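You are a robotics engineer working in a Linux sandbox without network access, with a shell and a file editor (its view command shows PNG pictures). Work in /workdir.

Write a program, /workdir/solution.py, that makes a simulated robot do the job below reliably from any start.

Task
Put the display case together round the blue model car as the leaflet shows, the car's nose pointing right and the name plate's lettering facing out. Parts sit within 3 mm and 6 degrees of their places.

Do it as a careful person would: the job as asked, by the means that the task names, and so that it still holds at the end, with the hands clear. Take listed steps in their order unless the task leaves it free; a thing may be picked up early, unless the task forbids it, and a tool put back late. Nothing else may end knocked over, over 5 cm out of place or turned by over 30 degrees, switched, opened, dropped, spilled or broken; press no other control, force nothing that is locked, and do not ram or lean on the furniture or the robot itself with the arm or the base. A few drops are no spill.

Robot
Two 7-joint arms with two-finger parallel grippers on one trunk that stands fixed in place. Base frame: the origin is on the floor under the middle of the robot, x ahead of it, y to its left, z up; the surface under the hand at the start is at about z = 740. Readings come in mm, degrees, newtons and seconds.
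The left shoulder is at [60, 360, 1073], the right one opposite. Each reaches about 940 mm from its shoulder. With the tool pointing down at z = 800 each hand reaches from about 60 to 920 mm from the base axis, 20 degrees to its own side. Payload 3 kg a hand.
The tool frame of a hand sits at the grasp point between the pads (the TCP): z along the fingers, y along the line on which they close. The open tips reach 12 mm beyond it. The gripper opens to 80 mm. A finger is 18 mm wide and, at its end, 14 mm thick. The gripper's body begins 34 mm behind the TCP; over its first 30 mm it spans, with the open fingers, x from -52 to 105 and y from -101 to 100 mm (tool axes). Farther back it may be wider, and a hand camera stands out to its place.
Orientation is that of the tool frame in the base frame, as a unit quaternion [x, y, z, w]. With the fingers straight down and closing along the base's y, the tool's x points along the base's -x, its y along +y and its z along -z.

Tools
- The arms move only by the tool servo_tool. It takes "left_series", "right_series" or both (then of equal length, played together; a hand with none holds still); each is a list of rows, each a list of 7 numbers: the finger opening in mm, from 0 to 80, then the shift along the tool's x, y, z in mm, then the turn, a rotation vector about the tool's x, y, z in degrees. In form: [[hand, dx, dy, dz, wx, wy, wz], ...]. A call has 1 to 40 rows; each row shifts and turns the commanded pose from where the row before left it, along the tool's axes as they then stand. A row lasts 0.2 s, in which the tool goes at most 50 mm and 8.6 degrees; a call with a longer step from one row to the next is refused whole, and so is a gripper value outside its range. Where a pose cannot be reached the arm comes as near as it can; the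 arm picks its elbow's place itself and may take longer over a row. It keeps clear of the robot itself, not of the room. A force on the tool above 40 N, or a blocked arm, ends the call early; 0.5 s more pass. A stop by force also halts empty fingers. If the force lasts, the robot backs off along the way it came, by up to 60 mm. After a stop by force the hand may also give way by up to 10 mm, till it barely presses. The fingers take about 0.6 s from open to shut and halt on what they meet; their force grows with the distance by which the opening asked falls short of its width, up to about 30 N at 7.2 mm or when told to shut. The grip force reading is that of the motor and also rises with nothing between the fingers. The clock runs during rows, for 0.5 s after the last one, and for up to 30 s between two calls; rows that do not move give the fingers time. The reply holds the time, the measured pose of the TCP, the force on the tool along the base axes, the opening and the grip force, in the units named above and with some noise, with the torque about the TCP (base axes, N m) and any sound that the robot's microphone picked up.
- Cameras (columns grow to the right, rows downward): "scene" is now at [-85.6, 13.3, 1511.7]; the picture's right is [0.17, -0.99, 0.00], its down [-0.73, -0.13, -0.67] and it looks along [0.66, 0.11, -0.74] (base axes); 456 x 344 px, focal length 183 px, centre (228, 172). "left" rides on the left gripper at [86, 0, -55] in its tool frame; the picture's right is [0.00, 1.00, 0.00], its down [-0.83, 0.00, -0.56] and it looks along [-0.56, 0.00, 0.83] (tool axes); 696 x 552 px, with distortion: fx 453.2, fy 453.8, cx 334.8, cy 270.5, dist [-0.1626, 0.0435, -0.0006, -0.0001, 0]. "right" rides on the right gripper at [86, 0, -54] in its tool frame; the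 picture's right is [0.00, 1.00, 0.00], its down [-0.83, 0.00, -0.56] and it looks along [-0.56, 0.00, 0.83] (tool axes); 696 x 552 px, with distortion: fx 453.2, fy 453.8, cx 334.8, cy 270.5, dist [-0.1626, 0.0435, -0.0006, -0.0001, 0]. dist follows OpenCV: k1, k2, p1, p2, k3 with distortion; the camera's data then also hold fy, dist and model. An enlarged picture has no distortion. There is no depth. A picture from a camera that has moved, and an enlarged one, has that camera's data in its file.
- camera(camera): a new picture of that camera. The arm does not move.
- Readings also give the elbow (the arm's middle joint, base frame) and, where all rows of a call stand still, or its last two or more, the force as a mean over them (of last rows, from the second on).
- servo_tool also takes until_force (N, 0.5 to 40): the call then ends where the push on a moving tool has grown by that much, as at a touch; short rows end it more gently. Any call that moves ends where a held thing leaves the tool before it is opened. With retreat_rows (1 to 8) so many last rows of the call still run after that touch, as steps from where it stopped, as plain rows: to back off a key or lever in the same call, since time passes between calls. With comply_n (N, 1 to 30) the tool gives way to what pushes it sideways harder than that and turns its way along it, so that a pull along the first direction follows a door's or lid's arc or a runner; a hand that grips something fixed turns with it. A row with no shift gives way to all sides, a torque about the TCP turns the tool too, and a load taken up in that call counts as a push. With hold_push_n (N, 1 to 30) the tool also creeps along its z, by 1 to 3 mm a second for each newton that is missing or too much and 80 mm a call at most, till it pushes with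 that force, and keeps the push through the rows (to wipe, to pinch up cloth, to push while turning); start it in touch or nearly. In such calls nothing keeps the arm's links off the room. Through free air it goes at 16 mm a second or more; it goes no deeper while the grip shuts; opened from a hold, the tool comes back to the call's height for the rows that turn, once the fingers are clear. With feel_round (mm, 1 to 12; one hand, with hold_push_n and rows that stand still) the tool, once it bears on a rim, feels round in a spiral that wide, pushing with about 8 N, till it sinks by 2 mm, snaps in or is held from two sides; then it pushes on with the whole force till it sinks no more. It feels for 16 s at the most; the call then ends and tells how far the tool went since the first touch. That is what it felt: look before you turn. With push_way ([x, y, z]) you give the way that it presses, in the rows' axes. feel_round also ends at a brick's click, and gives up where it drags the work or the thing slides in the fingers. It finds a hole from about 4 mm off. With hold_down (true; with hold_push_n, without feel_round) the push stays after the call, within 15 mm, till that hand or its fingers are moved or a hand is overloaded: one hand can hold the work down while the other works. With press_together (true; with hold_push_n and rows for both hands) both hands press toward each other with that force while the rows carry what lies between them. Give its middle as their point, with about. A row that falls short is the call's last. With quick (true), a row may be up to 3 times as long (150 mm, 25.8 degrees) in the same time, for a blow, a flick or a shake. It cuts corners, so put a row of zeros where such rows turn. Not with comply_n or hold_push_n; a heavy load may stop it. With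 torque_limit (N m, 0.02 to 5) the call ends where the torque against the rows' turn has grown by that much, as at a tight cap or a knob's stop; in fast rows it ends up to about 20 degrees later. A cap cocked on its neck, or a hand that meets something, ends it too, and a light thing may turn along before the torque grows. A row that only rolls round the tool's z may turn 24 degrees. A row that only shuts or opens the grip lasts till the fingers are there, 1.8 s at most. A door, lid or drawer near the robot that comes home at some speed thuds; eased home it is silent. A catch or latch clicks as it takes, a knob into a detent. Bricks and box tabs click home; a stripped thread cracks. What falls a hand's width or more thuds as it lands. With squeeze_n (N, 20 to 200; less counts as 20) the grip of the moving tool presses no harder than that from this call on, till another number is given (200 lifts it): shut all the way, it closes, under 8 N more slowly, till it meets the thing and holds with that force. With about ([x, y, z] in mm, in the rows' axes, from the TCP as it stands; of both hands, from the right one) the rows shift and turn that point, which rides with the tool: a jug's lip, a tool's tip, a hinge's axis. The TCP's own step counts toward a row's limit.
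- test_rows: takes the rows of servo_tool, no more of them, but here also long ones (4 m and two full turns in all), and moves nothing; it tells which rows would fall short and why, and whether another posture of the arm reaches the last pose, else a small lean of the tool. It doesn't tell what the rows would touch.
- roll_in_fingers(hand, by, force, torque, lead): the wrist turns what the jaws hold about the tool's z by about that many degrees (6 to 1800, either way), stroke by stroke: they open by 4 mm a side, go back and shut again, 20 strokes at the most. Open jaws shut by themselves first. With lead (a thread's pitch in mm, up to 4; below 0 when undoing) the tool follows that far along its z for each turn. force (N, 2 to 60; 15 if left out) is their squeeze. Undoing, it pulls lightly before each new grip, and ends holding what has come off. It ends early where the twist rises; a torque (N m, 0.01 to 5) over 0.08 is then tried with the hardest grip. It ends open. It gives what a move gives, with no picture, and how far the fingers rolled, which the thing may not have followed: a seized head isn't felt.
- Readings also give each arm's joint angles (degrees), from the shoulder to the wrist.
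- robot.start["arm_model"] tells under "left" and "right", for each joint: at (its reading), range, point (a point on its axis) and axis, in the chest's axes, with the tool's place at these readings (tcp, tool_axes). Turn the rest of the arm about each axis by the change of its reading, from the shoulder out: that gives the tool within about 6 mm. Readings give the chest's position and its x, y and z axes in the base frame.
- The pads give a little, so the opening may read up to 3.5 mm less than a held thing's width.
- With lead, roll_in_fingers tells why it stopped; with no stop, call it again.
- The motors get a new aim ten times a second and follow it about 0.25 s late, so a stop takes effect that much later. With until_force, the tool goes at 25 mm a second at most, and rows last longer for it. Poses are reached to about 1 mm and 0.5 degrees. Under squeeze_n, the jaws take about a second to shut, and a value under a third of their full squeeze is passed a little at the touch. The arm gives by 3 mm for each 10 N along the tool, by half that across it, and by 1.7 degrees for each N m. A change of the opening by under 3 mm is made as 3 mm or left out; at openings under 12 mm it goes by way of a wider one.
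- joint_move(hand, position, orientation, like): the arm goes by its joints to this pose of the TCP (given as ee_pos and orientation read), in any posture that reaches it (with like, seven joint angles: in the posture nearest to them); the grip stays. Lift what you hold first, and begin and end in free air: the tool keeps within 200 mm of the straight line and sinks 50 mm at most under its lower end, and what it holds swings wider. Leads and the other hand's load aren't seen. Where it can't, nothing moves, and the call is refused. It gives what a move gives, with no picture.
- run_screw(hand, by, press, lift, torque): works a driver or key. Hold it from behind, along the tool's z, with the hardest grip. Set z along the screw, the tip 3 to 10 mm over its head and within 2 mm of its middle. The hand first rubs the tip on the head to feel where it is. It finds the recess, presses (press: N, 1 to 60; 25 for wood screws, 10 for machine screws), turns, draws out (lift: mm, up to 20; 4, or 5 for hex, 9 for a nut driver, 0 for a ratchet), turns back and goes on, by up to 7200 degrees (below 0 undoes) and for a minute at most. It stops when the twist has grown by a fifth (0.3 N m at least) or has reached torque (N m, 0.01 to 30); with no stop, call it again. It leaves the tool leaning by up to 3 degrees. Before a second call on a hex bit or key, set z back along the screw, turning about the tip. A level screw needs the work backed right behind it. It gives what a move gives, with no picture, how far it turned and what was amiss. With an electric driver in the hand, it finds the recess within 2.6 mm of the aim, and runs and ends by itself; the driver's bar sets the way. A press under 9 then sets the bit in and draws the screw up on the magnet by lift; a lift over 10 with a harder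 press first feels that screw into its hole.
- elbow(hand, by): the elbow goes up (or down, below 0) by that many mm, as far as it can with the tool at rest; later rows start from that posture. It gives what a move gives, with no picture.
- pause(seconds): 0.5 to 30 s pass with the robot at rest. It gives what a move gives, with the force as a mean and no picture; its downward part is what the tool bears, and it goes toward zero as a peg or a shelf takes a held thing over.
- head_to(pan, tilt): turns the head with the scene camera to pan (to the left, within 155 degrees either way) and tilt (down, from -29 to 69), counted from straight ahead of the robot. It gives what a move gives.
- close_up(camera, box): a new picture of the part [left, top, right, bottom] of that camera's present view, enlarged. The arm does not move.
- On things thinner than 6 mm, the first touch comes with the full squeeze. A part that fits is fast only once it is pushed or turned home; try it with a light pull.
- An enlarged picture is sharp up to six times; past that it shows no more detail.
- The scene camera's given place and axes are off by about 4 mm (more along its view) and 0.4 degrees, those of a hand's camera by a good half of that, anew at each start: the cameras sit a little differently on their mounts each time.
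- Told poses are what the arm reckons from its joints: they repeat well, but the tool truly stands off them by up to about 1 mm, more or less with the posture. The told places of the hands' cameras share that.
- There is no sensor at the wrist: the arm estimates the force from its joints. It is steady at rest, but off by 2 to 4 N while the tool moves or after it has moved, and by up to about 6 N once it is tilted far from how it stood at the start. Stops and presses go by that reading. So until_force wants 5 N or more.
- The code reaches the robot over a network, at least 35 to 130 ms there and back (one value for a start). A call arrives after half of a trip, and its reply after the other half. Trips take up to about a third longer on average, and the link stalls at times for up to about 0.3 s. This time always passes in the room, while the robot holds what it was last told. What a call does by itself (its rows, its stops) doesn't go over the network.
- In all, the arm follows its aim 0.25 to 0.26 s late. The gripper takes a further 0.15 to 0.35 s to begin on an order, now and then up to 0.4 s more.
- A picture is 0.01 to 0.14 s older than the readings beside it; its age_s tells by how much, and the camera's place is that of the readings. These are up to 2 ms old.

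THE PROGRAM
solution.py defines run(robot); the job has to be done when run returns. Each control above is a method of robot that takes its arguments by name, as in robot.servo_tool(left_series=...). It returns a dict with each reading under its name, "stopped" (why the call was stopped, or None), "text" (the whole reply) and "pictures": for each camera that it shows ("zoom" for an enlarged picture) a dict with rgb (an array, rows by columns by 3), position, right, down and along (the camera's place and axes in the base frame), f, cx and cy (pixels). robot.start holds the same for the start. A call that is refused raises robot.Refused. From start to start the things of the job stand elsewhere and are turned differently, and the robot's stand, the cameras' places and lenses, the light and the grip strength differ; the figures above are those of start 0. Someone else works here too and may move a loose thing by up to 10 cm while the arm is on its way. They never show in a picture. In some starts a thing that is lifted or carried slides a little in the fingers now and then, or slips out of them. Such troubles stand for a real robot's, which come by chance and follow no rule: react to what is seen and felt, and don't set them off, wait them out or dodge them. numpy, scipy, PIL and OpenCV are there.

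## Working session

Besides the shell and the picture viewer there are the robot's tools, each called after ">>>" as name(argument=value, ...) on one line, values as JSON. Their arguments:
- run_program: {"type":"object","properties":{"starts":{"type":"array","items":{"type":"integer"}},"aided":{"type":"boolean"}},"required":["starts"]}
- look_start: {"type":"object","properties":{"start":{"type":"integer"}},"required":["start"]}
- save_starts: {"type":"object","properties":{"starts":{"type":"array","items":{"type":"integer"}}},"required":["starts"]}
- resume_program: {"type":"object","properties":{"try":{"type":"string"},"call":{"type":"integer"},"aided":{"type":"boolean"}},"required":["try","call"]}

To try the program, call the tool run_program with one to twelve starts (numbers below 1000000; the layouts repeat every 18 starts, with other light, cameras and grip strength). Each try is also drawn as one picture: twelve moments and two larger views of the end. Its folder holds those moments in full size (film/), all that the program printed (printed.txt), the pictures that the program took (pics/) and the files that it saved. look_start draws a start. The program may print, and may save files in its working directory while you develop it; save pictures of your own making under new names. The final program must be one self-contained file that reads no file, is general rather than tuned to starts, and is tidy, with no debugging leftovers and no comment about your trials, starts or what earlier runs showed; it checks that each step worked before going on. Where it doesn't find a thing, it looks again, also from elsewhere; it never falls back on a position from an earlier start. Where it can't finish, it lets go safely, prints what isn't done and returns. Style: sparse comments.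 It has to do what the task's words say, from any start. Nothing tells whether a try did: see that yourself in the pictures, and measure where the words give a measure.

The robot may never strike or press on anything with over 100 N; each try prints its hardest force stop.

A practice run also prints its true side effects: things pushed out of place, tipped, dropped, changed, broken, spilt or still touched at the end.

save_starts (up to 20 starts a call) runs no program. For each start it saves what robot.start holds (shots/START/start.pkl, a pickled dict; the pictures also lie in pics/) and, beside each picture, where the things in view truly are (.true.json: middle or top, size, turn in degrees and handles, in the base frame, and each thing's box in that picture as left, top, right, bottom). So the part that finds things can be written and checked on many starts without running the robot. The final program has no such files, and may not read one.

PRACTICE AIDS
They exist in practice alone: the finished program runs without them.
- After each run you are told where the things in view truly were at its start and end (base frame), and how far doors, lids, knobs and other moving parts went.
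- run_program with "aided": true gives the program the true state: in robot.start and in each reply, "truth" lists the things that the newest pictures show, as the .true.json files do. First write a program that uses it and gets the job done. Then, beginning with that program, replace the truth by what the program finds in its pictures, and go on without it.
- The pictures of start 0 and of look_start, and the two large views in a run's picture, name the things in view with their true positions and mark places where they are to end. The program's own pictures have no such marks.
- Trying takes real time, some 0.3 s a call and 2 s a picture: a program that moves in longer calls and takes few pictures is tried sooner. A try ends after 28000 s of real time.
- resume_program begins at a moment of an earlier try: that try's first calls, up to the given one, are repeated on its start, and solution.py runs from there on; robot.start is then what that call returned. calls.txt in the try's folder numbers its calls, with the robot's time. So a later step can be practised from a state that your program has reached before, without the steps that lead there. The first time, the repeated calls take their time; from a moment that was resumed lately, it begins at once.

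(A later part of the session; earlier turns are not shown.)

```bash
cd /workdir; cat src/c_vision.py src/d_search.py
```

```text
# ---------------------------------------------------------------- vision


class View:
    def __init__(self, picture, mount=np.eye(4)):
        self.rgb = cv2.GaussianBlur(np.asarray(picture["rgb"], np.float32), (0, 0), 0.6)
        u, _, vt = np.linalg.svd(np.array([picture["right"], picture["down"], picture["along"]], float).T)
        self.told = np.eye(4)
        self.told[:3, :3], self.told[:3, 3] = u @ vt, picture["position"]
        self.pose = self.told @ mount
        self.size = np.array(self.rgb.shape[1::-1])
        self.focal = np.array([picture["f"], picture.get("fy") or picture["f"]], float)
        self.centre = np.array([picture["cx"], picture["cy"]], float) - 0.5
        self.dist = np.array(picture["dist"] if picture.get("dist") is not None else np.zeros(5), float)
        self.hands, self.blockers, self.details, self.white = [], [], [], np.ones(3, np.float32)

    def project(self, local):
        """Pixels of points given in the camera's frame."""
        x, y = np.moveaxis(local[..., :2] / np.maximum(local[..., 2:], 1e-3), -1, 0)
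        k1, k2, p1, p2, k3 = self.dist
        r2 = np.minimum(x * x + y * y, 2.0)
        g = 1 + r2 * (k1 + r2 * (k2 + r2 * k3))
        bent = [x * g + 2 * p1 * x * y + p2 * (r2 + 2 * x * x), y * g + p1 * (r2 + 2 * y * y) + 2 * p2 * x * y]
        return np.stack(bent, -1) * self.focal + self.centre

    def pixels(self, points):
        return self.project(apply(inv(self.pose), points))

    def rays(self, pixels):
        flat = (np.asarray(pixels, float) - self.centre) / self.focal
        flat = cv2.undistortPoints(flat.reshape(-1, 1, 2), np.eye(3), self.dist).reshape(-1, 2)
        return unit(np.c_[flat, np.ones(len(flat))]) @ self.pose[:3, :3].T

    def ground(self, pixels, z):
        rays = self.rays(pixels)
        return self.pose[:3, 3] + rays * (z - self.pose[2, 3]) / rays[:, 2:]

    def inside(self, pixels, border=4):
        return ((pixels > border) & (pixels < self.size - 1 - border)).all(-1)

    def shows(self, points, own=None):
        """Which points are in plain sight; own is the thing that they belong to, where it is now."""
        seen = self.inside(self.pixels(points))
        others = [thing for thing in self.blockers if not own or thing.original is not own.original]
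        for thing in self.hands + others + [own] * bool(own):
            if thing.pose is not None:
                boxes = thing.shape.core if thing is own else thing.shape.cover
                seen &= thing.pierced(self.pose[:3, 3], points - self.pose[:3, 3], boxes) > 1
        return seen

    def sample(self, pixels, image=None):
        image = self.rgb if image is None else image
        flat = pixels.reshape(-1, pixels.shape[-2], 2).astype(np.float32)
        values = cv2.remap(image, flat, None, cv2.INTER_LINEAR, borderMode=cv2.BORDER_REPLICATE)
        return values.reshape(pixels.shape[:-1] + image.shape[2:])

    def crossings(self, pixels, normals, reach, most=5):
        """Offsets and weights of the clearest edges that cross each normal within reach."""
        steps = np.arange(-reach - 2, reach + 2.1, 0.5)
        sideways = normals[:, ::-1] * (1, -1)
        strip = np.array([self.sample((pixels + k * sideways)[:, None] + steps[:, None] * normals[:, None])
                          for k in (-2, -1, 0, 1, 2)])
        line = strip.mean(0)
        slope = np.linalg.norm(line[:, 2:] - line[:, :-2], axis=2)
        skew = np.linalg.norm(strip[3:].sum(0) - strip[:2].sum(0), axis=2)[:, 1:-1] / 6
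        level = np.linalg.norm(line[:, 1:-1], axis=2) + 40
        a, b, c = slope[:, :-2], slope[:, 1:-1], slope[:, 2:]
        contrast = (np.maximum(slope - 2 * skew, 0) / level)[:, 1:-1]
        weight = np.where((b > a) & (b >= c), contrast ** 2 / (contrast ** 2 + 0.03 ** 2), 0)
        offset = steps[2:-2] + 0.25 * np.clip((a - c) / np.minimum(a - 2 * b + c, -1e-6), -1, 1)
        best = np.argsort(-weight, 1)[:, :most]
        return np.take_along_axis(offset, best, 1), np.take_along_axis(weight, best, 1)


class Fit:
    """Moves model edges onto picture edges.

    sights are (view, thing) pairs. vary(x) gives for each the pose of the thing in the camera's
    frame; x starts from zero and is expected within about sigma.
    """

    def __init__(self, sights, vary, sigma, starts=40):
        self.sights, self.vary, self.sigma = sights, vary, np.asarray(sigma, float)
        self.u = np.zeros(len(self.sigma))
        self.match, self.least, self.count, self.spread, self.matches = 0.0, 0.0, 0, self.sigma, np.zeros(len(sights))
        for n in (starts, 1, 1):
            self.step(n)
        self.x = self.u * self.sigma

    def step(self, starts):
        nudges = np.vstack([np.zeros(len(self.u)), np.eye(len(self.u)) * 0.01])
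        poses = [self.vary((self.u + d) * self.sigma) for d in nudges]
        slopes, offsets, weights, owners = [], [], [], []
        for i, (view, thing) in enumerate(self.sights):
            placed = thing.at(view.pose @ poses[0][i])
            edges = thing.shape.edges
            edges = edges[view.shows(apply(placed.pose, edges[:, :3]), placed)]
            if len(edges) < 3:
                continue
            uv = np.array([view.project(apply(p[i], edges[:, :3])) for p in poses])
            normals = unit(view.project(apply(poses[0][i], edges[:, :3] + edges[:, 3:])) - uv[0])[:, ::-1] * (1, -1)
            slope = ((uv[1:] - uv[0]) * normals).sum(2).T / 0.01
            blur = np.hypot(1, thing.shape.rough * view.focal[0] / apply(poses[0][i], edges[:, :3])[:, 2:])
            reach = np.clip(2.5 * np.median(np.linalg.norm(slope, axis=1)), 5, 40) if starts > 1 else 3 * np.median(blur) + 1
            offset, weight = view.crossings(uv[0], normals, round(reach), 8 if starts > 1 else 3)
            slopes.append(slope / blur), offsets.append(offset / blur), weights.append(weight)
            owners += [i] * len(slope)
        if not slopes:
            return
        slope, offset, weight = map(np.vstack, (slopes, offsets, weights))
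        rng = np.random.default_rng(0)
        d = np.vstack([np.zeros(len(self.u)), 1.2 * rng.standard_normal((40 * starts - 40, len(self.u)))])
        coarse = np.clip(0.25 * np.median(np.linalg.norm(slope, axis=1)), 1.5, 4) if starts > 1 else 1.0
        if starts > 1:
            some = rng.permutation(len(slope))[:120]
            miss = offset[some] - (d @ slope[some].T)[..., None]
            score = (weight[some] / (1 + (miss / coarse) ** 2)).max(2).mean(1) - 0.004 * (d ** 2).sum(1)
            d = d[np.r_[0, np.argsort(-score)[:starts]]]
        for width in np.geomspace(coarse, 0.8, 10 if starts > 1 else 5):
            miss = offset - (d @ slope.T)[..., None]
            near = weight * np.exp(-0.5 * (miss / width) ** 2)
            share = near / (near.sum(2, keepdims=True) + 0.2) / (2 * width) ** 2
            normal = (share.sum(2)[:, None] * slope.T) @ slope + np.eye(len(self.u))
            pull = (share * miss).sum(2) @ slope - self.u - d
            d = d + np.linalg.solve(normal, pull[..., None])[..., 0]
        match = near.max(2).mean(1)
        best = np.argmax(match - 0.004 * ((self.u + d) ** 2).sum(1))
        self.u, self.match, self.count = self.u + d[best], match[best], len(slope)
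        counts = np.bincount(owners, minlength=len(self.sights))
        self.matches = np.bincount(owners, near[best].max(1), len(self.sights)) / np.maximum(counts, 1)
        self.least = self.matches[counts > 12].min(initial=self.match)
        self.spread = np.sqrt(np.diag(np.linalg.inv(normal[best]))) * self.sigma


def locate(thing, views, sigma, pivot=None, starts=20, slack=1.2):
    """The thing's pose refined in the views.

    sigma holds shifts and turns in the pivot's frame; earlier views may be off from the last by slack.
    """
    pivot = thing.pose if pivot is None else pivot
    rest = inv(pivot) @ thing.pose
    before = [inv(view.pose) @ pivot for view in views]

    def vary(x):
        place = twist(x) @ rest
        return [shifted(m @ place, off) for m, off in zip(before, np.r_[x[6:], 0, 0, 0].reshape(-1, 3))]

    fit = Fit([(view, thing) for view in views], vary, np.r_[sigma, [slack] * (3 * len(views) - 3)], starts)
    fit.pose = pivot @ twist(fit.x) @ rest
    return fit


# ---------------------------------------------------------------- search


def find_board(view):
    """Kit frame and score from the green board with the plinth on it, seen from afar."""
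    red, green, blue = np.moveaxis(view.rgb + 10, 2, 0)
    tint = np.clip((np.log(green / np.sqrt(red * blue)) - 0.15) / 0.15, -1, 1) * (green > red)
    tint = np.where(green > red, tint, -1).astype(np.float32)
    cells = grid(np.arange(0, 1300, 5), np.arange(-1000, 1000, 5), (0,)).reshape(260, 400, 3)
    x, y = np.meshgrid(np.arange(-260, 261, 5), np.arange(-430, 431, 5), indexing="ij")
    best = (-1.0, None)
    maps = []
    for z in (BOARD, 0):
        pixels = view.pixels(cells + (0, 0, TABLE_HEIGHT - TABLE + z))
        maps.append((view.sample(pixels, tint) * view.inside(pixels)).astype(np.float32))
    for yaw in range(-30, 31, 2):
        local = apply(pose(yaw=-yaw), np.stack([x, y, 0 * x], -1))
        out = (abs(local - BOARD_BOX[:3]) - BOARD_BOX[3:])[..., :2].max(-1)
        off = (abs(local[..., :2]) - (80, 126)).max(-1)
        board = 1.0 * ((out < 0) & (off > 25)) - 2.0 * ((out > 0) & (out < 30))
        plinth = -3.0 * (off < 0)
        score = sum(cv2.matchTemplate(m, t.astype(np.float32), cv2.TM_CCORR) for m, t in zip(maps, (board, plinth)))
        i, j = np.unravel_index(score.argmax(), score.shape)
        value = score[i, j] / (abs(board).sum() + abs(plinth).sum())
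        if value > best[0]:
            best = (value, pose(5.0 * i + 260, 5.0 * j - 570, TABLE_HEIGHT - TABLE, yaw))
    return best


def tints(view):
    """How much each pixel looks like each paint."""
    rgb = np.log(view.rgb / view.white + 8)
    red, blue = rgb[..., 0] - rgb[..., 1], rgb[..., 2] - rgb[..., 1]
    around = cv2.medianBlur(np.clip(rgb[..., 2] * 45, 0, 255).astype(np.uint8), 21) / 45

    def ramp(value, start, end):
        return np.clip((value - start) / (end - start), 0, 1).astype(np.float32)

    return {"blue": ramp(blue - red / 2, 0.3, 0.5),
            "gold": ramp(blue, -0.5, -0.75) * ramp(red, -0.35, -0.25),
            "cyan": ramp(rgb[..., 2] - around, 0.05, 0.2) * ramp(blue, -0.14, -0.06) * ramp(red, 0.06, 0),
            "grey": ramp(red, -0.28, -0.18) * ramp(red - blue, 0.28, 0.18) * ramp(blue, 0.25, 0.15)}


class Search:
    """Finds a thing of unknown pose by its edges and paint in one view."""

    def __init__(self, view, shape):
        self.view, self.shape, self.rng = view, shape, np.random.default_rng(0)
        image = np.log(view.rgb + 30)
        dx, dy = (cv2.Sobel(image, cv2.CV_32F, *d, ksize=3) for d in ((1, 0), (0, 1)))
        self.edges = cv2.Canny(*((1000 * d).astype(np.int16) for d in (dx, dy)), 130, 300, L2gradient=True) > 0
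        twice = [cv2.GaussianBlur(v.sum(2), (0, 0), 1.2) for v in (2 * dx * dy, dx * dx - dy * dy)]
        self.angle = np.arctan2(*twice) / 2 + np.pi / 2
        self.distance = np.array([cv2.distanceTransform(
            (~self.edges | (abs(np.sin(self.angle - k * np.pi / 12)) > 0.24)).astype(np.uint8), cv2.DIST_L2, 3)
            for k in range(12)])
        self.tints = tints(view)
        w, h = view.size
        rays = view.rays(grid(np.arange(4, w + 4, 8), np.arange(4, h + 4, 8), (0,))[:, :2])
        hidden = np.zeros(len(rays), bool)
        for thing in view.hands:
            hidden |= np.isfinite(thing.pierced(view.pose[:3, 3], rays, thing.shape.core))
        self.open = ~hidden.reshape(-1, len(range(4, h + 4, 8))).T.repeat(8, 0).repeat(8, 1)[:h, :w]

    def lookup(self, poses, points):
        pixels = self.view.project(points @ poses[:, :3, :3].transpose(0, 2, 1) + poses[:, None, :3, 3])
        u, v = np.moveaxis(np.clip(pixels + 0.5, 0, self.view.size - 1).astype(int), -1, 0)
        return pixels, v, u, self.view.inside(pixels) & self.open[v, u]

    def painted(self, poses):
        """Share of the paint that shows where the poses want it."""
        shares = []
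        for name, points in self.shape.paint.items():
            _, v, u, seen = self.lookup(inv(self.view.pose) @ poses, points)
            shares.append((self.tints[name][v, u] * seen).sum(1) / np.maximum(seen.sum(1), len(points) / 2))
        return np.mean(shares, 0)

    def score(self, poses, edges, blur):
        local = inv(self.view.pose) @ poses
        pixels, v, u, seen = self.lookup(local, edges[:, :3])
        run = self.lookup(local, edges[:, :3] + edges[:, 3:])[0] - pixels
        way = np.round(np.arctan2(run[..., 1], run[..., 0]) * 12 / np.pi).astype(int) % 12
        near = 1 / (1 + (self.distance[way, v, u] / blur) ** 2)
        return np.where(seen, near, 0.25).mean(1) + 0.5 * self.painted(poses)

    def seeds(self, rest, edges, floor, count):
        """Poses that lay a level edge of the resting shape along an edge in the picture."""
        name = list(self.shape.paint)[-1]
        v, u = np.nonzero(self.edges & self.open & (cv2.blur(self.tints[name], (7, 7)) > 0.12))
        level = edges[abs(edges[:, 3:] @ rest[2, :3]) < 0.3]
        if len(u) < 10:
            return np.zeros((0, 4, 4))
        i = self.rng.integers(len(u), size=count)
        pixels, angle = np.c_[u[i], v[i]], self.angle[v[i], u[i]]
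        picked = level[self.rng.integers(len(level), size=count)]
        point, way = picked[:, :3] @ rest[:3, :3].T, picked[:, 3:] @ rest[:3, :3].T
        height = point[:, 2:] - apply(rest, self.shape.corners)[:, 2].min()
        z = floor(self.view.ground(pixels, floor(self.view.pose[None, :3, 3]) + height))[:, None] + height
        at = self.view.ground(pixels, z)
        run = self.view.ground(pixels + np.c_[np.cos(angle), np.sin(angle)], z) - at
        yaw = np.arctan2(run[:, 1], run[:, 0]) - np.arctan2(way[:, 1], way[:, 0]) + np.pi * (np.arange(count) % 2)
        turn = Rotation.from_rotvec(np.outer(yaw, (0, 0, 1))).as_matrix()
        poses = np.tile(np.eye(4), (count, 1, 1))
        poses[:, :3, :3], poses[:, :3, 3] = turn @ rest[:3, :3], at - (turn @ point[..., None])[..., 0]
        return poses

    def shaken(self, poses, size):
        out, n = poses.copy(), len(poses)
        size = size * self.rng.random((n, 1))
        turn = self.rng.standard_normal((n, 3)) * size * 1.5 / self.shape.radius
        out[:, :3, :3] = Rotation.from_rotvec(turn).as_matrix() @ poses[:, :3, :3]
        out[:, :3, 3] += size * (self.rng.standard_normal((n, 3)) * (1, 1, 0)
                                 + self.rng.standard_normal((n, 1)) * unit(poses[:, :3, 3] - self.view.pose[:3, 3]))
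        return out

    def candidates(self, floor, count=12000):
        found = []
        for rest in self.shape.rests:
            points = apply(rest, self.shape.edges[:, :3])
            edges = self.shape.edges[Thing(self.shape, rest).pierced(
                points + (0, 0, 300), np.tile((0.0, 0.0, -300.0), (len(points), 1)), self.shape.core) > 1]
            edges = edges[self.rng.permutation(len(edges))[:70]]
            poses = self.seeds(rest, edges, floor, count)
            if not len(poses):
                continue
            poses = poses[np.argsort(-self.score(poses, edges[:35], 5))[:150]]
            for keep, size, blur in zip((150, 100, 60, 40, 30, 20, 20, 20), np.geomspace(10, 2, 8), np.geomspace(5, 2, 8)):
                tries = self.shaken(poses.repeat(1200 // len(poses), 0), size).reshape(len(poses), -1, 4, 4)
                tries[:, 0] = poses
                scores = self.score(tries.reshape(-1, 4, 4), edges, blur).reshape(len(poses), -1)
                order = np.argsort(-scores.max(1))[:keep]
                poses, best = tries[order, scores.argmax(1)[order]], scores.max(1)[order]
            found += zip(best, poses)
        distinct = []
        for _, place in sorted(found, key=lambda pair: -pair[0]):
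            if all(np.any(np.array(apart(place @ turn, other)) > (10, 15)) for other in distinct for turn in self.shape.turns):
                distinct.append(place)
        return distinct[:6]


def plate_evidence(views, place):
    """Above zero where the views bear out lettering on the plate's front and holes in its foot."""
    def brightness(view, normal, points):
        points, normal = apply(place, points), place[:3, :3] @ normal
        if unit(view.pose[:3, 3] - points.mean(0)) @ normal > 0.35 and view.shows(points, own).mean() > 0.9:
            return np.log(view.sample(view.pixels(points)[None])[0, :, :2].mean(1) + 15)

    own = Thing(PLATE, place)
    own.original = next((thing for thing in views[0].blockers if thing.shape is PLATE), own)
    total = 0.0
    for side in (-1, 1):
        letters, holes = [], []
        for view in views:
            face = brightness(view, (0, side, 0), grid(np.arange(-22, 22), (6.1 * side,), (-2, 0, 2)))
            if face is not None:
                letters.append(abs(np.diff(face.reshape(-1, 3).mean(1))).mean())
            face = brightness(view, (0, 0, side), grid(np.r_[-33:-18, 19:34], (-1, 0, 1), (9.1 * side,)))
            if face is not None:
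                ends = face.reshape(2, 15, 3).mean(2)
                holes.append((ends[:, [0, 1, -2, -1]].mean(1) - ends[:, 4:11].min(1)).min())
        for values, limit in ((letters, 0.07), (holes, 0.18)):
            total -= side * np.clip(max(values) / limit - 1, -1, 1) if values else 0
    return total
```

```bash
cd /workdir; cat src/e_cell.py src/f_find.py
```

```text
# ---------------------------------------------------------------- the work place


class Part(Thing):
    """goal and home are in the kit frame; entry is how far it sinks into its seat."""

    def __init__(self, name, shape, goal, entry, home):
        super().__init__(shape, None)
        self.name, self.goal, self.entry, self.home = name, goal, entry, home
        self.last, self.seated, self.doubts, self.misses = None, False, 0, 0

    def lose(self):
        self.last, self.pose, self.seated = self.last if self.pose is None else self.pose, None, False


class Cell:
    """What is known of the bench, and safe ways for the hands over it."""

    def __init__(self, robot, parts):
        self.robot, self.parts = robot, parts
        self.arms = left, right = Arm(robot, "left"), Arm(robot, "right")
        left.other, right.other = right, left
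        self.kit, self.plinth, self.fixed, self.barred, self.before = None, None, [], [], []

    def lay_out(self, kit):
        self.kit = kit
        self.solid = self.bench, self.plinth, self.studs = Thing(BENCH, kit), Thing(PLINTH, kit), Thing(STUDS, kit)
        self.holders = Thing(HOLDERS, kit)
        self.fixed = [*self.solid, self.holders, Thing(ROOM, kit), Thing(LEAFLET, kit @ pose(223, 0, TABLE, pitch=26.6))]

    def goal(self, part):
        return self.plinth.pose @ part.goal

    def floor(self, points):
        level = np.array(points) * (1, 1, 0) + (0, 0, self.kit[2, 3] + BOARD)
        return self.kit[2, 3] + np.select([thing.covers(level, (0, 0, 1)) for thing in (self.plinth, self.bench)], (0, BOARD), TABLE)

    def things(self, *without):
        return self.fixed + [part for part in self.parts if part.pose is not None and part not in without]

    @staticmethod
    def movers(arm, place, width):
        return [arm.body(place, width)] + ([arm.load.at(place @ arm.held)] if arm.load else [])

    def room(self, arm, place, width=None, without=None):
        """Least clearance of the hand, and of what it carries, at that place."""
        movers = self.movers(arm, place, width)[:1 if without else 2]
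        return min(mover.gap(thing) for mover in movers for thing in self.things(arm.load, without))

    @staticmethod
    def spacing(arm, place, other_place):
        """How far apart the two arms are, seen from above."""
        mine, theirs = (np.linspace(a.shoulder, a.wrist(m), 15)[:, :2] for a, m in ((arm, place), (arm.other, other_place)))
        return np.linalg.norm(mine[:, None] - theirs, axis=2).min()

    def crowded(self, arm, place, gap):
        return self.spacing(arm, place, arm.other.pose) < gap or arm.body(place).gap(arm.other.body()) < 35

    def allowed(self, arm, place):
        return arm.strain(place) < 0.97 and self.spacing(arm, place, self.parking(arm.other)) > 225 and not any(
            a is arm and np.all(np.array(apart(place, m)) < (40, 10)) for a, m in self.barred)

    def go(self, arm, *targets, **options):
        """Moves and tells whether the hand touched something on the way."""
        stopped = arm.move(*targets, **options)
        if arm.load and (stopped and "left the tool" in stopped or arm.width < arm.hold_width - 6 or arm.width < 1):
            part, arm.load, arm.grip = arm.load, None, 80.0
            part.lose()
            raise Trouble(f"the {part.name} slipped from the fingers")
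        if stopped and "until_force" not in options:
            raise Trouble(f"the {arm.name} arm was stopped: {stopped}")
        return bool(stopped)

    def shaft(self, arm, place, width):
        """The place, or one beside it from which the way straight up is clearer."""
        def tightness(foot):
            way = arm.line(place, foot, 12, 10) + arm.line(foot, raised(foot, 130), 12, 10)
            return sum(max(0, 10 - self.room(arm, m, width)) ** 2 for m in way)

        feet = [place]
        if tightness(place):
            feet += [shifted(place, apply(pose(yaw=yaw), (25, 0, 0))) for yaw in range(0, 360, 45)]
        return min(feet, key=tightness)

    def route(self, arm, target):
        """The lowest way to the target that keeps clear of everything, also of what may have moved or slid."""
        start, width = arm.aim, None if arm.load else max(arm.width, arm.grip)

        def clear(way, need):
            return all(self.room(arm, m, width) > need for a, b in chain(way) for m in arm.line(a, b, 20, 10))

        def aloft(a, b, margin):
            lowest = min(mover.heights()[0] for m in (a, b) for mover in self.movers(arm, m, width))
            return lowest > self.kit[2, 3] + 35 and clear([a, b], margin)

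        margins = (35, 20, 8) if arm.load else (20, 8)
        if max(apart(start, target)) < 15 or aloft(start, target, margins[0]):
            return [target]
        leave, enter = self.shaft(arm, start, width), self.shaft(arm, target, width)
        for margin, z in itertools.product(margins, max(start[2, 3], target[2, 3]) + np.arange(0, 300, 20)):
            up, over = at_height(leave, z), at_height(enter, z)
            if max(arm.strain(up), arm.strain(over)) < max(0.99, arm.strain(start) + 0.01) and aloft(up, over, margin):
                if clear([start, leave, up], min(1, self.room(arm, start, width) - 1)) and clear([over, enter, target], 0):
                    return [b for a, b in chain([start, leave, up, over, enter, target]) if max(apart(a, b)) > 0.01]
        self.barred.append((arm, target))
        raise Trouble(f"no clear way for the {arm.name} hand")

    def travel(self, arm, target):
        """Goes to the target; where the arm's posture does not let it, by way of its parking place."""
        arm.correct(inv(arm.offset))
        for _ in range(2):
            targets, other = self.route(arm, target), arm.other
            if not other.load and any(self.crowded(arm, m, 300) for m in arm.way(targets, 50, 30)):
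                self.park(other)
            if self.follow(arm, targets) and np.all(np.array(apart(arm.pose, target)) < (6, 3)):
                return
            log("PRINT short", arm.name, arm.split(arm.aim), arm.split(target), arm.joints)  #D
            self.park(arm)
        self.barred.append((arm, target))
        raise Trouble(f"the {arm.name} arm fell short")

    def follow(self, arm, targets):
        """Goes there with the elbow turned so that it keeps off the wall and does not drift."""
        links, way = arm.links, arm.way(targets, 40, 10)

        def rate(swing):
            postures = np.array(list(itertools.accumulate(way, links.toward, initial=(swing or [arm.joints])[-1])))
            near = self.kit[1, 3] + WALL + ELBOW_ROOM - min(links.state(q)[2][1] for q in [*swing, *postures[1:]])
            wound = np.maximum(abs(postures - links.middle) - links.span + 8, 0).max(0).sum()
            return max(near, 0) + min(wound, 30) / 3 + max(abs(postures[-1, 2]) - 30, 0) / 3 + len(swing), near, swing

        cost, near, swing = rate([])
        if cost > 5:
            swings = [links.swing(arm.joints, sign) for sign in (1, -1)]
            options = [rate(swing[:n]) for swing in swings for n in (1, 2, 3, 4, 6, 8) if n <= len(swing)]
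            _, near, swing = min([(cost, near, [])] + options, key=lambda option: option[0])
        if swing or near > 0: log("follow", arm.name, len(way), near, cost, len(swing), arm.joints)  #D
        if swing and (near < 15 or len(way) < 4):
            for joints in swing[::-2][::-1]:
                arm.take_posture(joints, arm.aim)
            near = rate([])[1]
        if near > 15 and len(way) > 3:
            return all(self.follow(arm, [m]) for m in (targets if targets[1:] else [way[len(way) // 2]] + targets))
        if near > 25 or not arm.reaches(targets):
            return False
        self.go(arm, *targets)
        return True

    def parking(self, arm):
        return tool(430, self.kit[1, 3] + 20 + 410 * arm.side, self.kit[2, 3] + 250)

    def park(self, arm):
        place = self.parking(arm)
        if apart(arm.aim, place)[0] > 20 and not self.follow(arm, self.route(arm, place)):
            foot = self.shaft(arm, arm.aim, None)
            self.go(arm, foot, at_height(foot, place[2, 3]))
            arm.take_posture(arm.easy, place)

    def look(self, arm, box=None):
        if box is None:
            view = View(arm.call("camera", camera=arm.name)["pictures"][arm.name], arm.mount)
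        else:
            view = View(arm.call("close_up", camera=arm.name, box=box)["pictures"]["zoom"], arm.mount)
        view.pose, view.white = arm.offset @ view.pose, arm.white
        view.hands, view.blockers = [a.body() for a in self.arms], [self.plinth, self.holders] + self.parts
        keep(self, arm, view)  #D
        return view

    def anchored(self, arm, details=()):
        """A look, enlarged at the given points, that also sets the arm's reckoning right by the plinth and its posts."""
        view = self.look(arm)
        for pixel in map(view.pixels, details):
            if view.inside(pixel, 30):
                corner = np.clip(pixel - view.size / 9, 0, view.size * 7 / 9)
                view.details.append(self.look(arm, np.r_[corner, corner + view.size * 2 / 9].astype(int).tolist()))
        marks = [self.plinth] + [part for part in self.parts if part.seated and part.shape is POST]
        marks += [self.studs] * bool(arm.load and arm.load.shape is PLATE)
        pivot = pose(*view.ground([view.centre], self.kit[2, 3])[0])
        sights = list(itertools.product([view] + view.details, marks))
        chains = [(inv(seen.pose) @ pivot, inv(pivot) @ mark.pose) for seen, mark in sights]
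        fit = Fit(sights, lambda x: [near @ twist(x) @ rest for near, rest in chains], (1.8, 1.8, 1.5, 0.25, 0.25, 0.4), 15)
        view.doubt = np.full(3, 2.0)
        log("anchor", arm.name, fit.count, fit.match, fit.x, fit.spread[:3])  #D
        if fit.count > 25 and fit.match > 0.37:
            view.doubt = 2 * fit.spread[:3] + 0.2
            shift = pivot @ inv(twist(fit.x)) @ inv(pivot)
            for seen in [view] + view.details:
                seen.pose = shift @ seen.pose
            arm.correct(shift)
        elif fit.count > 150:
            self.track_plinth(view)
        return view

    def track_plinth(self, view):
        fit = locate(self.plinth, [view], (10, 10, 1.5, 0.1, 0.1, 3), starts=80)
        log("track", fit.match, fit.x)  #D
        if fit.match > 0.45 and np.abs(fit.x[[0, 1, 5]] * (1, 1, 2)).max() > 4:
            shift = self.plinth.pose @ pose(*fit.x[:2], 0, fit.x[5]) @ inv(self.plinth.pose)
            for thing in [self.plinth, self.studs] + [part for part in self.parts if part.seated]:
                thing.pose = shift @ thing.pose
            raise Trouble("the plinth has moved")

    def visit(self, points, distance, arms=None, unlike=(), part=None):
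        """Takes a hand to where it sees the points of the part well, from another side than the given views."""
        middle, options = points.mean(0), []
        _, sizes, axes = np.linalg.svd((points - middle)[:, :2], full_matrices=False)
        blockers = [self.plinth] + [thing for thing in self.parts if thing.pose is not None and thing is not part]
        for arm, yaw, lean, far in itertools.product(arms or self.arms, range(0, 360, 30), (0, 20), (1, 1.35, 1.8)):
            place = pose(*middle, yaw, -lean) @ tool(86 - 0.56 * far * distance, 0, 0.83 * far * distance - 55)
            if not self.allowed(arm, place) or arm.other.load and self.crowded(arm, place, 240):
                continue
            eye = copy.copy(arm.eye)
            eye.pose, eye.blockers = place @ arm.camera, blockers
            eye.hands = [arm.body(place)] + [arm.other.body()] * bool(arm.other.load)
            seen, way = eye.shows(points).mean(), unit(eye.pose[:2, 2])
            score = (seen - 0.4 * (far - 1) - lean / 400 + 0.4 * (1 - sizes[1] / sizes[0]) * abs(way @ axes[1])
                     - 0.3 * sum(max(0, way @ unit(view.pose[:2, 2])) ** 2 for view in unlike)
                     - max(0, arm.strain(place) - 0.8) - apart(arm.aim, place)[0] / 3000
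                     - abs(arm.split(place)[6] - arm.split(arm.aim)[6]) / 1500)
            options += [(score, arm, place)] * bool(seen > 0.25)
        for _, arm, place in sorted(options, key=lambda option: -option[0]):
            if self.room(arm, place) > 30 and (not arm.other.load or arm.reaches(self.route(arm, place))):
                self.travel(arm, place)
                return arm
        raise Trouble("no place to look from")


# ---------------------------------------------------------------- finding things


class Scout(Cell):
    def survey(self):
        """Finds the kit from afar, then sets up both hand cameras on it."""
        reply = self.robot.start
        for pan, tilt in ((0, 50), (30, 45), (-30, 45), (0, 35), (None, None)):
            score, kit = find_board(View(reply["pictures"]["scene"]))
            if score > 0.4:
                break
            if pan is None:
                raise Trouble("the project board was not found")
            self.robot.head_to(pan=pan, tilt=tilt)
            reply = self.robot.camera(camera="scene")
        self.lay_out(kit)
        for arm in self.arms:
            self.set_up(arm)
        for arm in self.arms:
            self.measure_plinth(arm)

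    def set_up(self, arm):
        """Finds how the camera sits on the hand from the fingers that it sees."""
        arm.mount, arm.white = np.eye(4), np.ones(3, np.float32)
        arm.eye = View(self.robot.start["pictures"][arm.name])
        arm.camera = inv(arm.pose) @ arm.eye.told

    def measure_plinth(self, arm):
        arm.grip = 80.0
        self.travel(arm, self.kit @ tool(-45, 60 * arm.side, 175, -20 * arm.side))
        for place in (self.kit @ tool(-60, 0, 220), self.kit @ tool(-40, 40 * arm.side, 150, -45 * arm.side), None):
            view = self.look(arm)
            pads = Thing(PADS, arm.pose)
            bare = copy.copy(view)
            bare.hands = bare.blockers = []
            first = copy.copy(arm.eye)
            first.pose = view.told
            fingers = Fit([(first, pads), (bare, pads)], lambda x: [inv(twist(x)) @ inv(view.told) @ arm.pose] * 2,
                          (2, 2, 4, 0.1, 0.1, 0.15))
            view.pose = view.told @ twist(fingers.x)
            fit = locate(self.plinth, [view], (12, 10, 3, 0.1, 0.1, 2), starts=80)
            log("plinth", arm.name, fingers.matches, fingers.x, fit.match, fit.x)  #D
            if fingers.match > 0.45 and fit.match > 0.45:
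                break
            if place is None:
                raise Trouble("the plinth was not found")
            self.travel(arm, place)
        arm.mount = twist(fingers.x)
        arm.camera = inv(arm.pose) @ view.pose
        felt = apply(fit.pose, grid(np.linspace(-5, 25, 6), np.linspace(-90, 90, 30), (0,)))
        colour = np.median(view.sample(view.pixels(felt)[None])[0], 0)
        arm.white = colour / colour[1]
        share = 1 if arm is self.arms[0] else 0.5
        self.lay_out(self.kit @ pose(*fit.x[:3] * share, fit.x[5] * share))

    def laid_flat(self, part, place, view):
        """The ways in which the part can lie level on the bench so that it shows at about that place."""
        for rest in part.shape.rests:
            up = place[:3, :3] @ rest[2, :3]
            up = up if up[2] > 0 or len(part.shape.turns) == 1 and part.shape is not PLATE else -up
            ups = [up] + ([place[:3, :3] @ pose(yaw=90)[:3, :3] @ rest[2, :3]] if part.shape is POST else [])
            for up in ups:
                up = up if up[2] > 0 or part.shape in (CAR, LID) else -up
                tilt = np.degrees(np.arccos(np.clip(up[2], -1, 1)))
                if tilt < (90 if part.shape is PLATE else 46):
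                    level = twist(np.r_[0, 0, 0, unit(np.cross(up, (0, 0, 1))) * tilt]) @ place
                    level[:3, 3] = 0
                    z = self.floor(place[None, :3, 3])[0] - part.at(level).heights()[0]
                    yield shifted(level, view.ground(view.pixels(place[None, :3, 3]), z)[0])

    def overlook(self, arm, start, end):
        """Pictures of the ground that a part is to be carried over, to find it by if it falls."""
        middle, way = (start + end) / 2, end - start
        length = np.linalg.norm(way[:2]) / 2 + 90
        area = apply(pose(*middle[:2], self.kit[2, 3] + 2, np.degrees(np.arctan2(way[1], way[0]))),
                     grid(np.linspace(-length, length, 9), np.linspace(-90, 90, 5), (0,)))
        self.park(arm.other)
        self.before = []
        for _ in range(2):
            self.visit(area, max(300, 1.5 * length), [arm], [view for _, _, view in self.before])
            self.before.append((arm, arm.aim, self.anchored(arm)))

    def possible(self, part):
        """Whether the part would rest on something there and not be where something else is."""
        others = [other for other in self.parts if other.pose is not None and other is not part.original]
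        gap = min(part.gap(thing) for thing in [*self.solid, *others])
        return -4 - part.shape.radius / 20 < gap < 8 and all(other.covers(part.points(), 1.5).mean() < 0.4 for other in others)

    def recognise(self, part, views, guesses=()):
        """The pose that fits the views best and is possible at all, or None."""
        search = Search(views[-1], part.shape)
        best = (0.0, None)
        for guess in list(guesses) + search.candidates(self.floor):
            free = locate(part.at(guess), views, (4, 4, 4, 3, 3, 3), starts=10)
            fits = [(free, 0.0)] + [(locate(part.at(flat), views, (3, 3, 0.8, 0.1, 0.1, 3), pose(*flat[:3, 3]), 10), 0.06)
                                    for flat in self.laid_flat(part, free.pose, views[-1])]
            for fit, bonus in fits:
                paint = search.painted(fit.pose[None])[0]
                score = fit.match + 0.3 * paint + bonus
                if fit.count > 25 and fit.matches[-1] > 0.4 and paint > 0.2 and score > best[0] and self.possible(part.at(fit.pose)):
                    best = (score, fit.pose)
                    note = (fit.matches, paint, bonus)  #D
        log("recognise", part.name, *((note, untwist(inv(self.kit) @ best[1])) if best[0] else ()))  #D
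        return best[1] if best[0] > 0.6 else None

    def find(self, part):
        """Looks where the part was last, then over the whole bench; a second look confirms it."""
        last = apply(inv(self.kit), part.last[:3, 3]) if part.last is not None else part.home[:3, 3]
        tiles = sorted(grid((-110, 70), np.arange(-500, 501, 200), (0,)), key=lambda p: np.linalg.norm(p - last))
        earlier = []
        for i, (x, y, _) in enumerate([last, last] + tiles + tiles):
            area = apply(self.kit, grid(x + np.linspace(-110, 110, 5), y + np.linspace(-110, 110, 5), (BOARD,)))
            try:
                views = [self.anchored(self.visit(area, 340, unlike=earlier[-1:] if i == 1 or i > 13 else ()))]
            except Trouble:
                continue
            earlier += views
            place = self.recognise(part, views)
            if place is None:
                continue
            for _ in range(3):
                arm = self.visit(part.at(place).points(), max(190, 2 * part.shape.radius), unlike=views, part=part)
                views.append(self.anchored(arm))
                place = self.recognise(part, views[-2:], [place])
                if place is None:
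                    break
                if part.shape is PLATE:
                    ways = [place @ turn for turn in LONG_PANE.turns]
                    evidence = np.array([plate_evidence(views[1:], way) for way in ways])
                    place = ways[evidence.argmax()]
                    log("evidence", evidence)  #D
                    if np.diff(np.sort(evidence))[-1] < 1:
                        continue
                part.pose = place
                return
        raise Failure(f"the {part.name} was not found")
```

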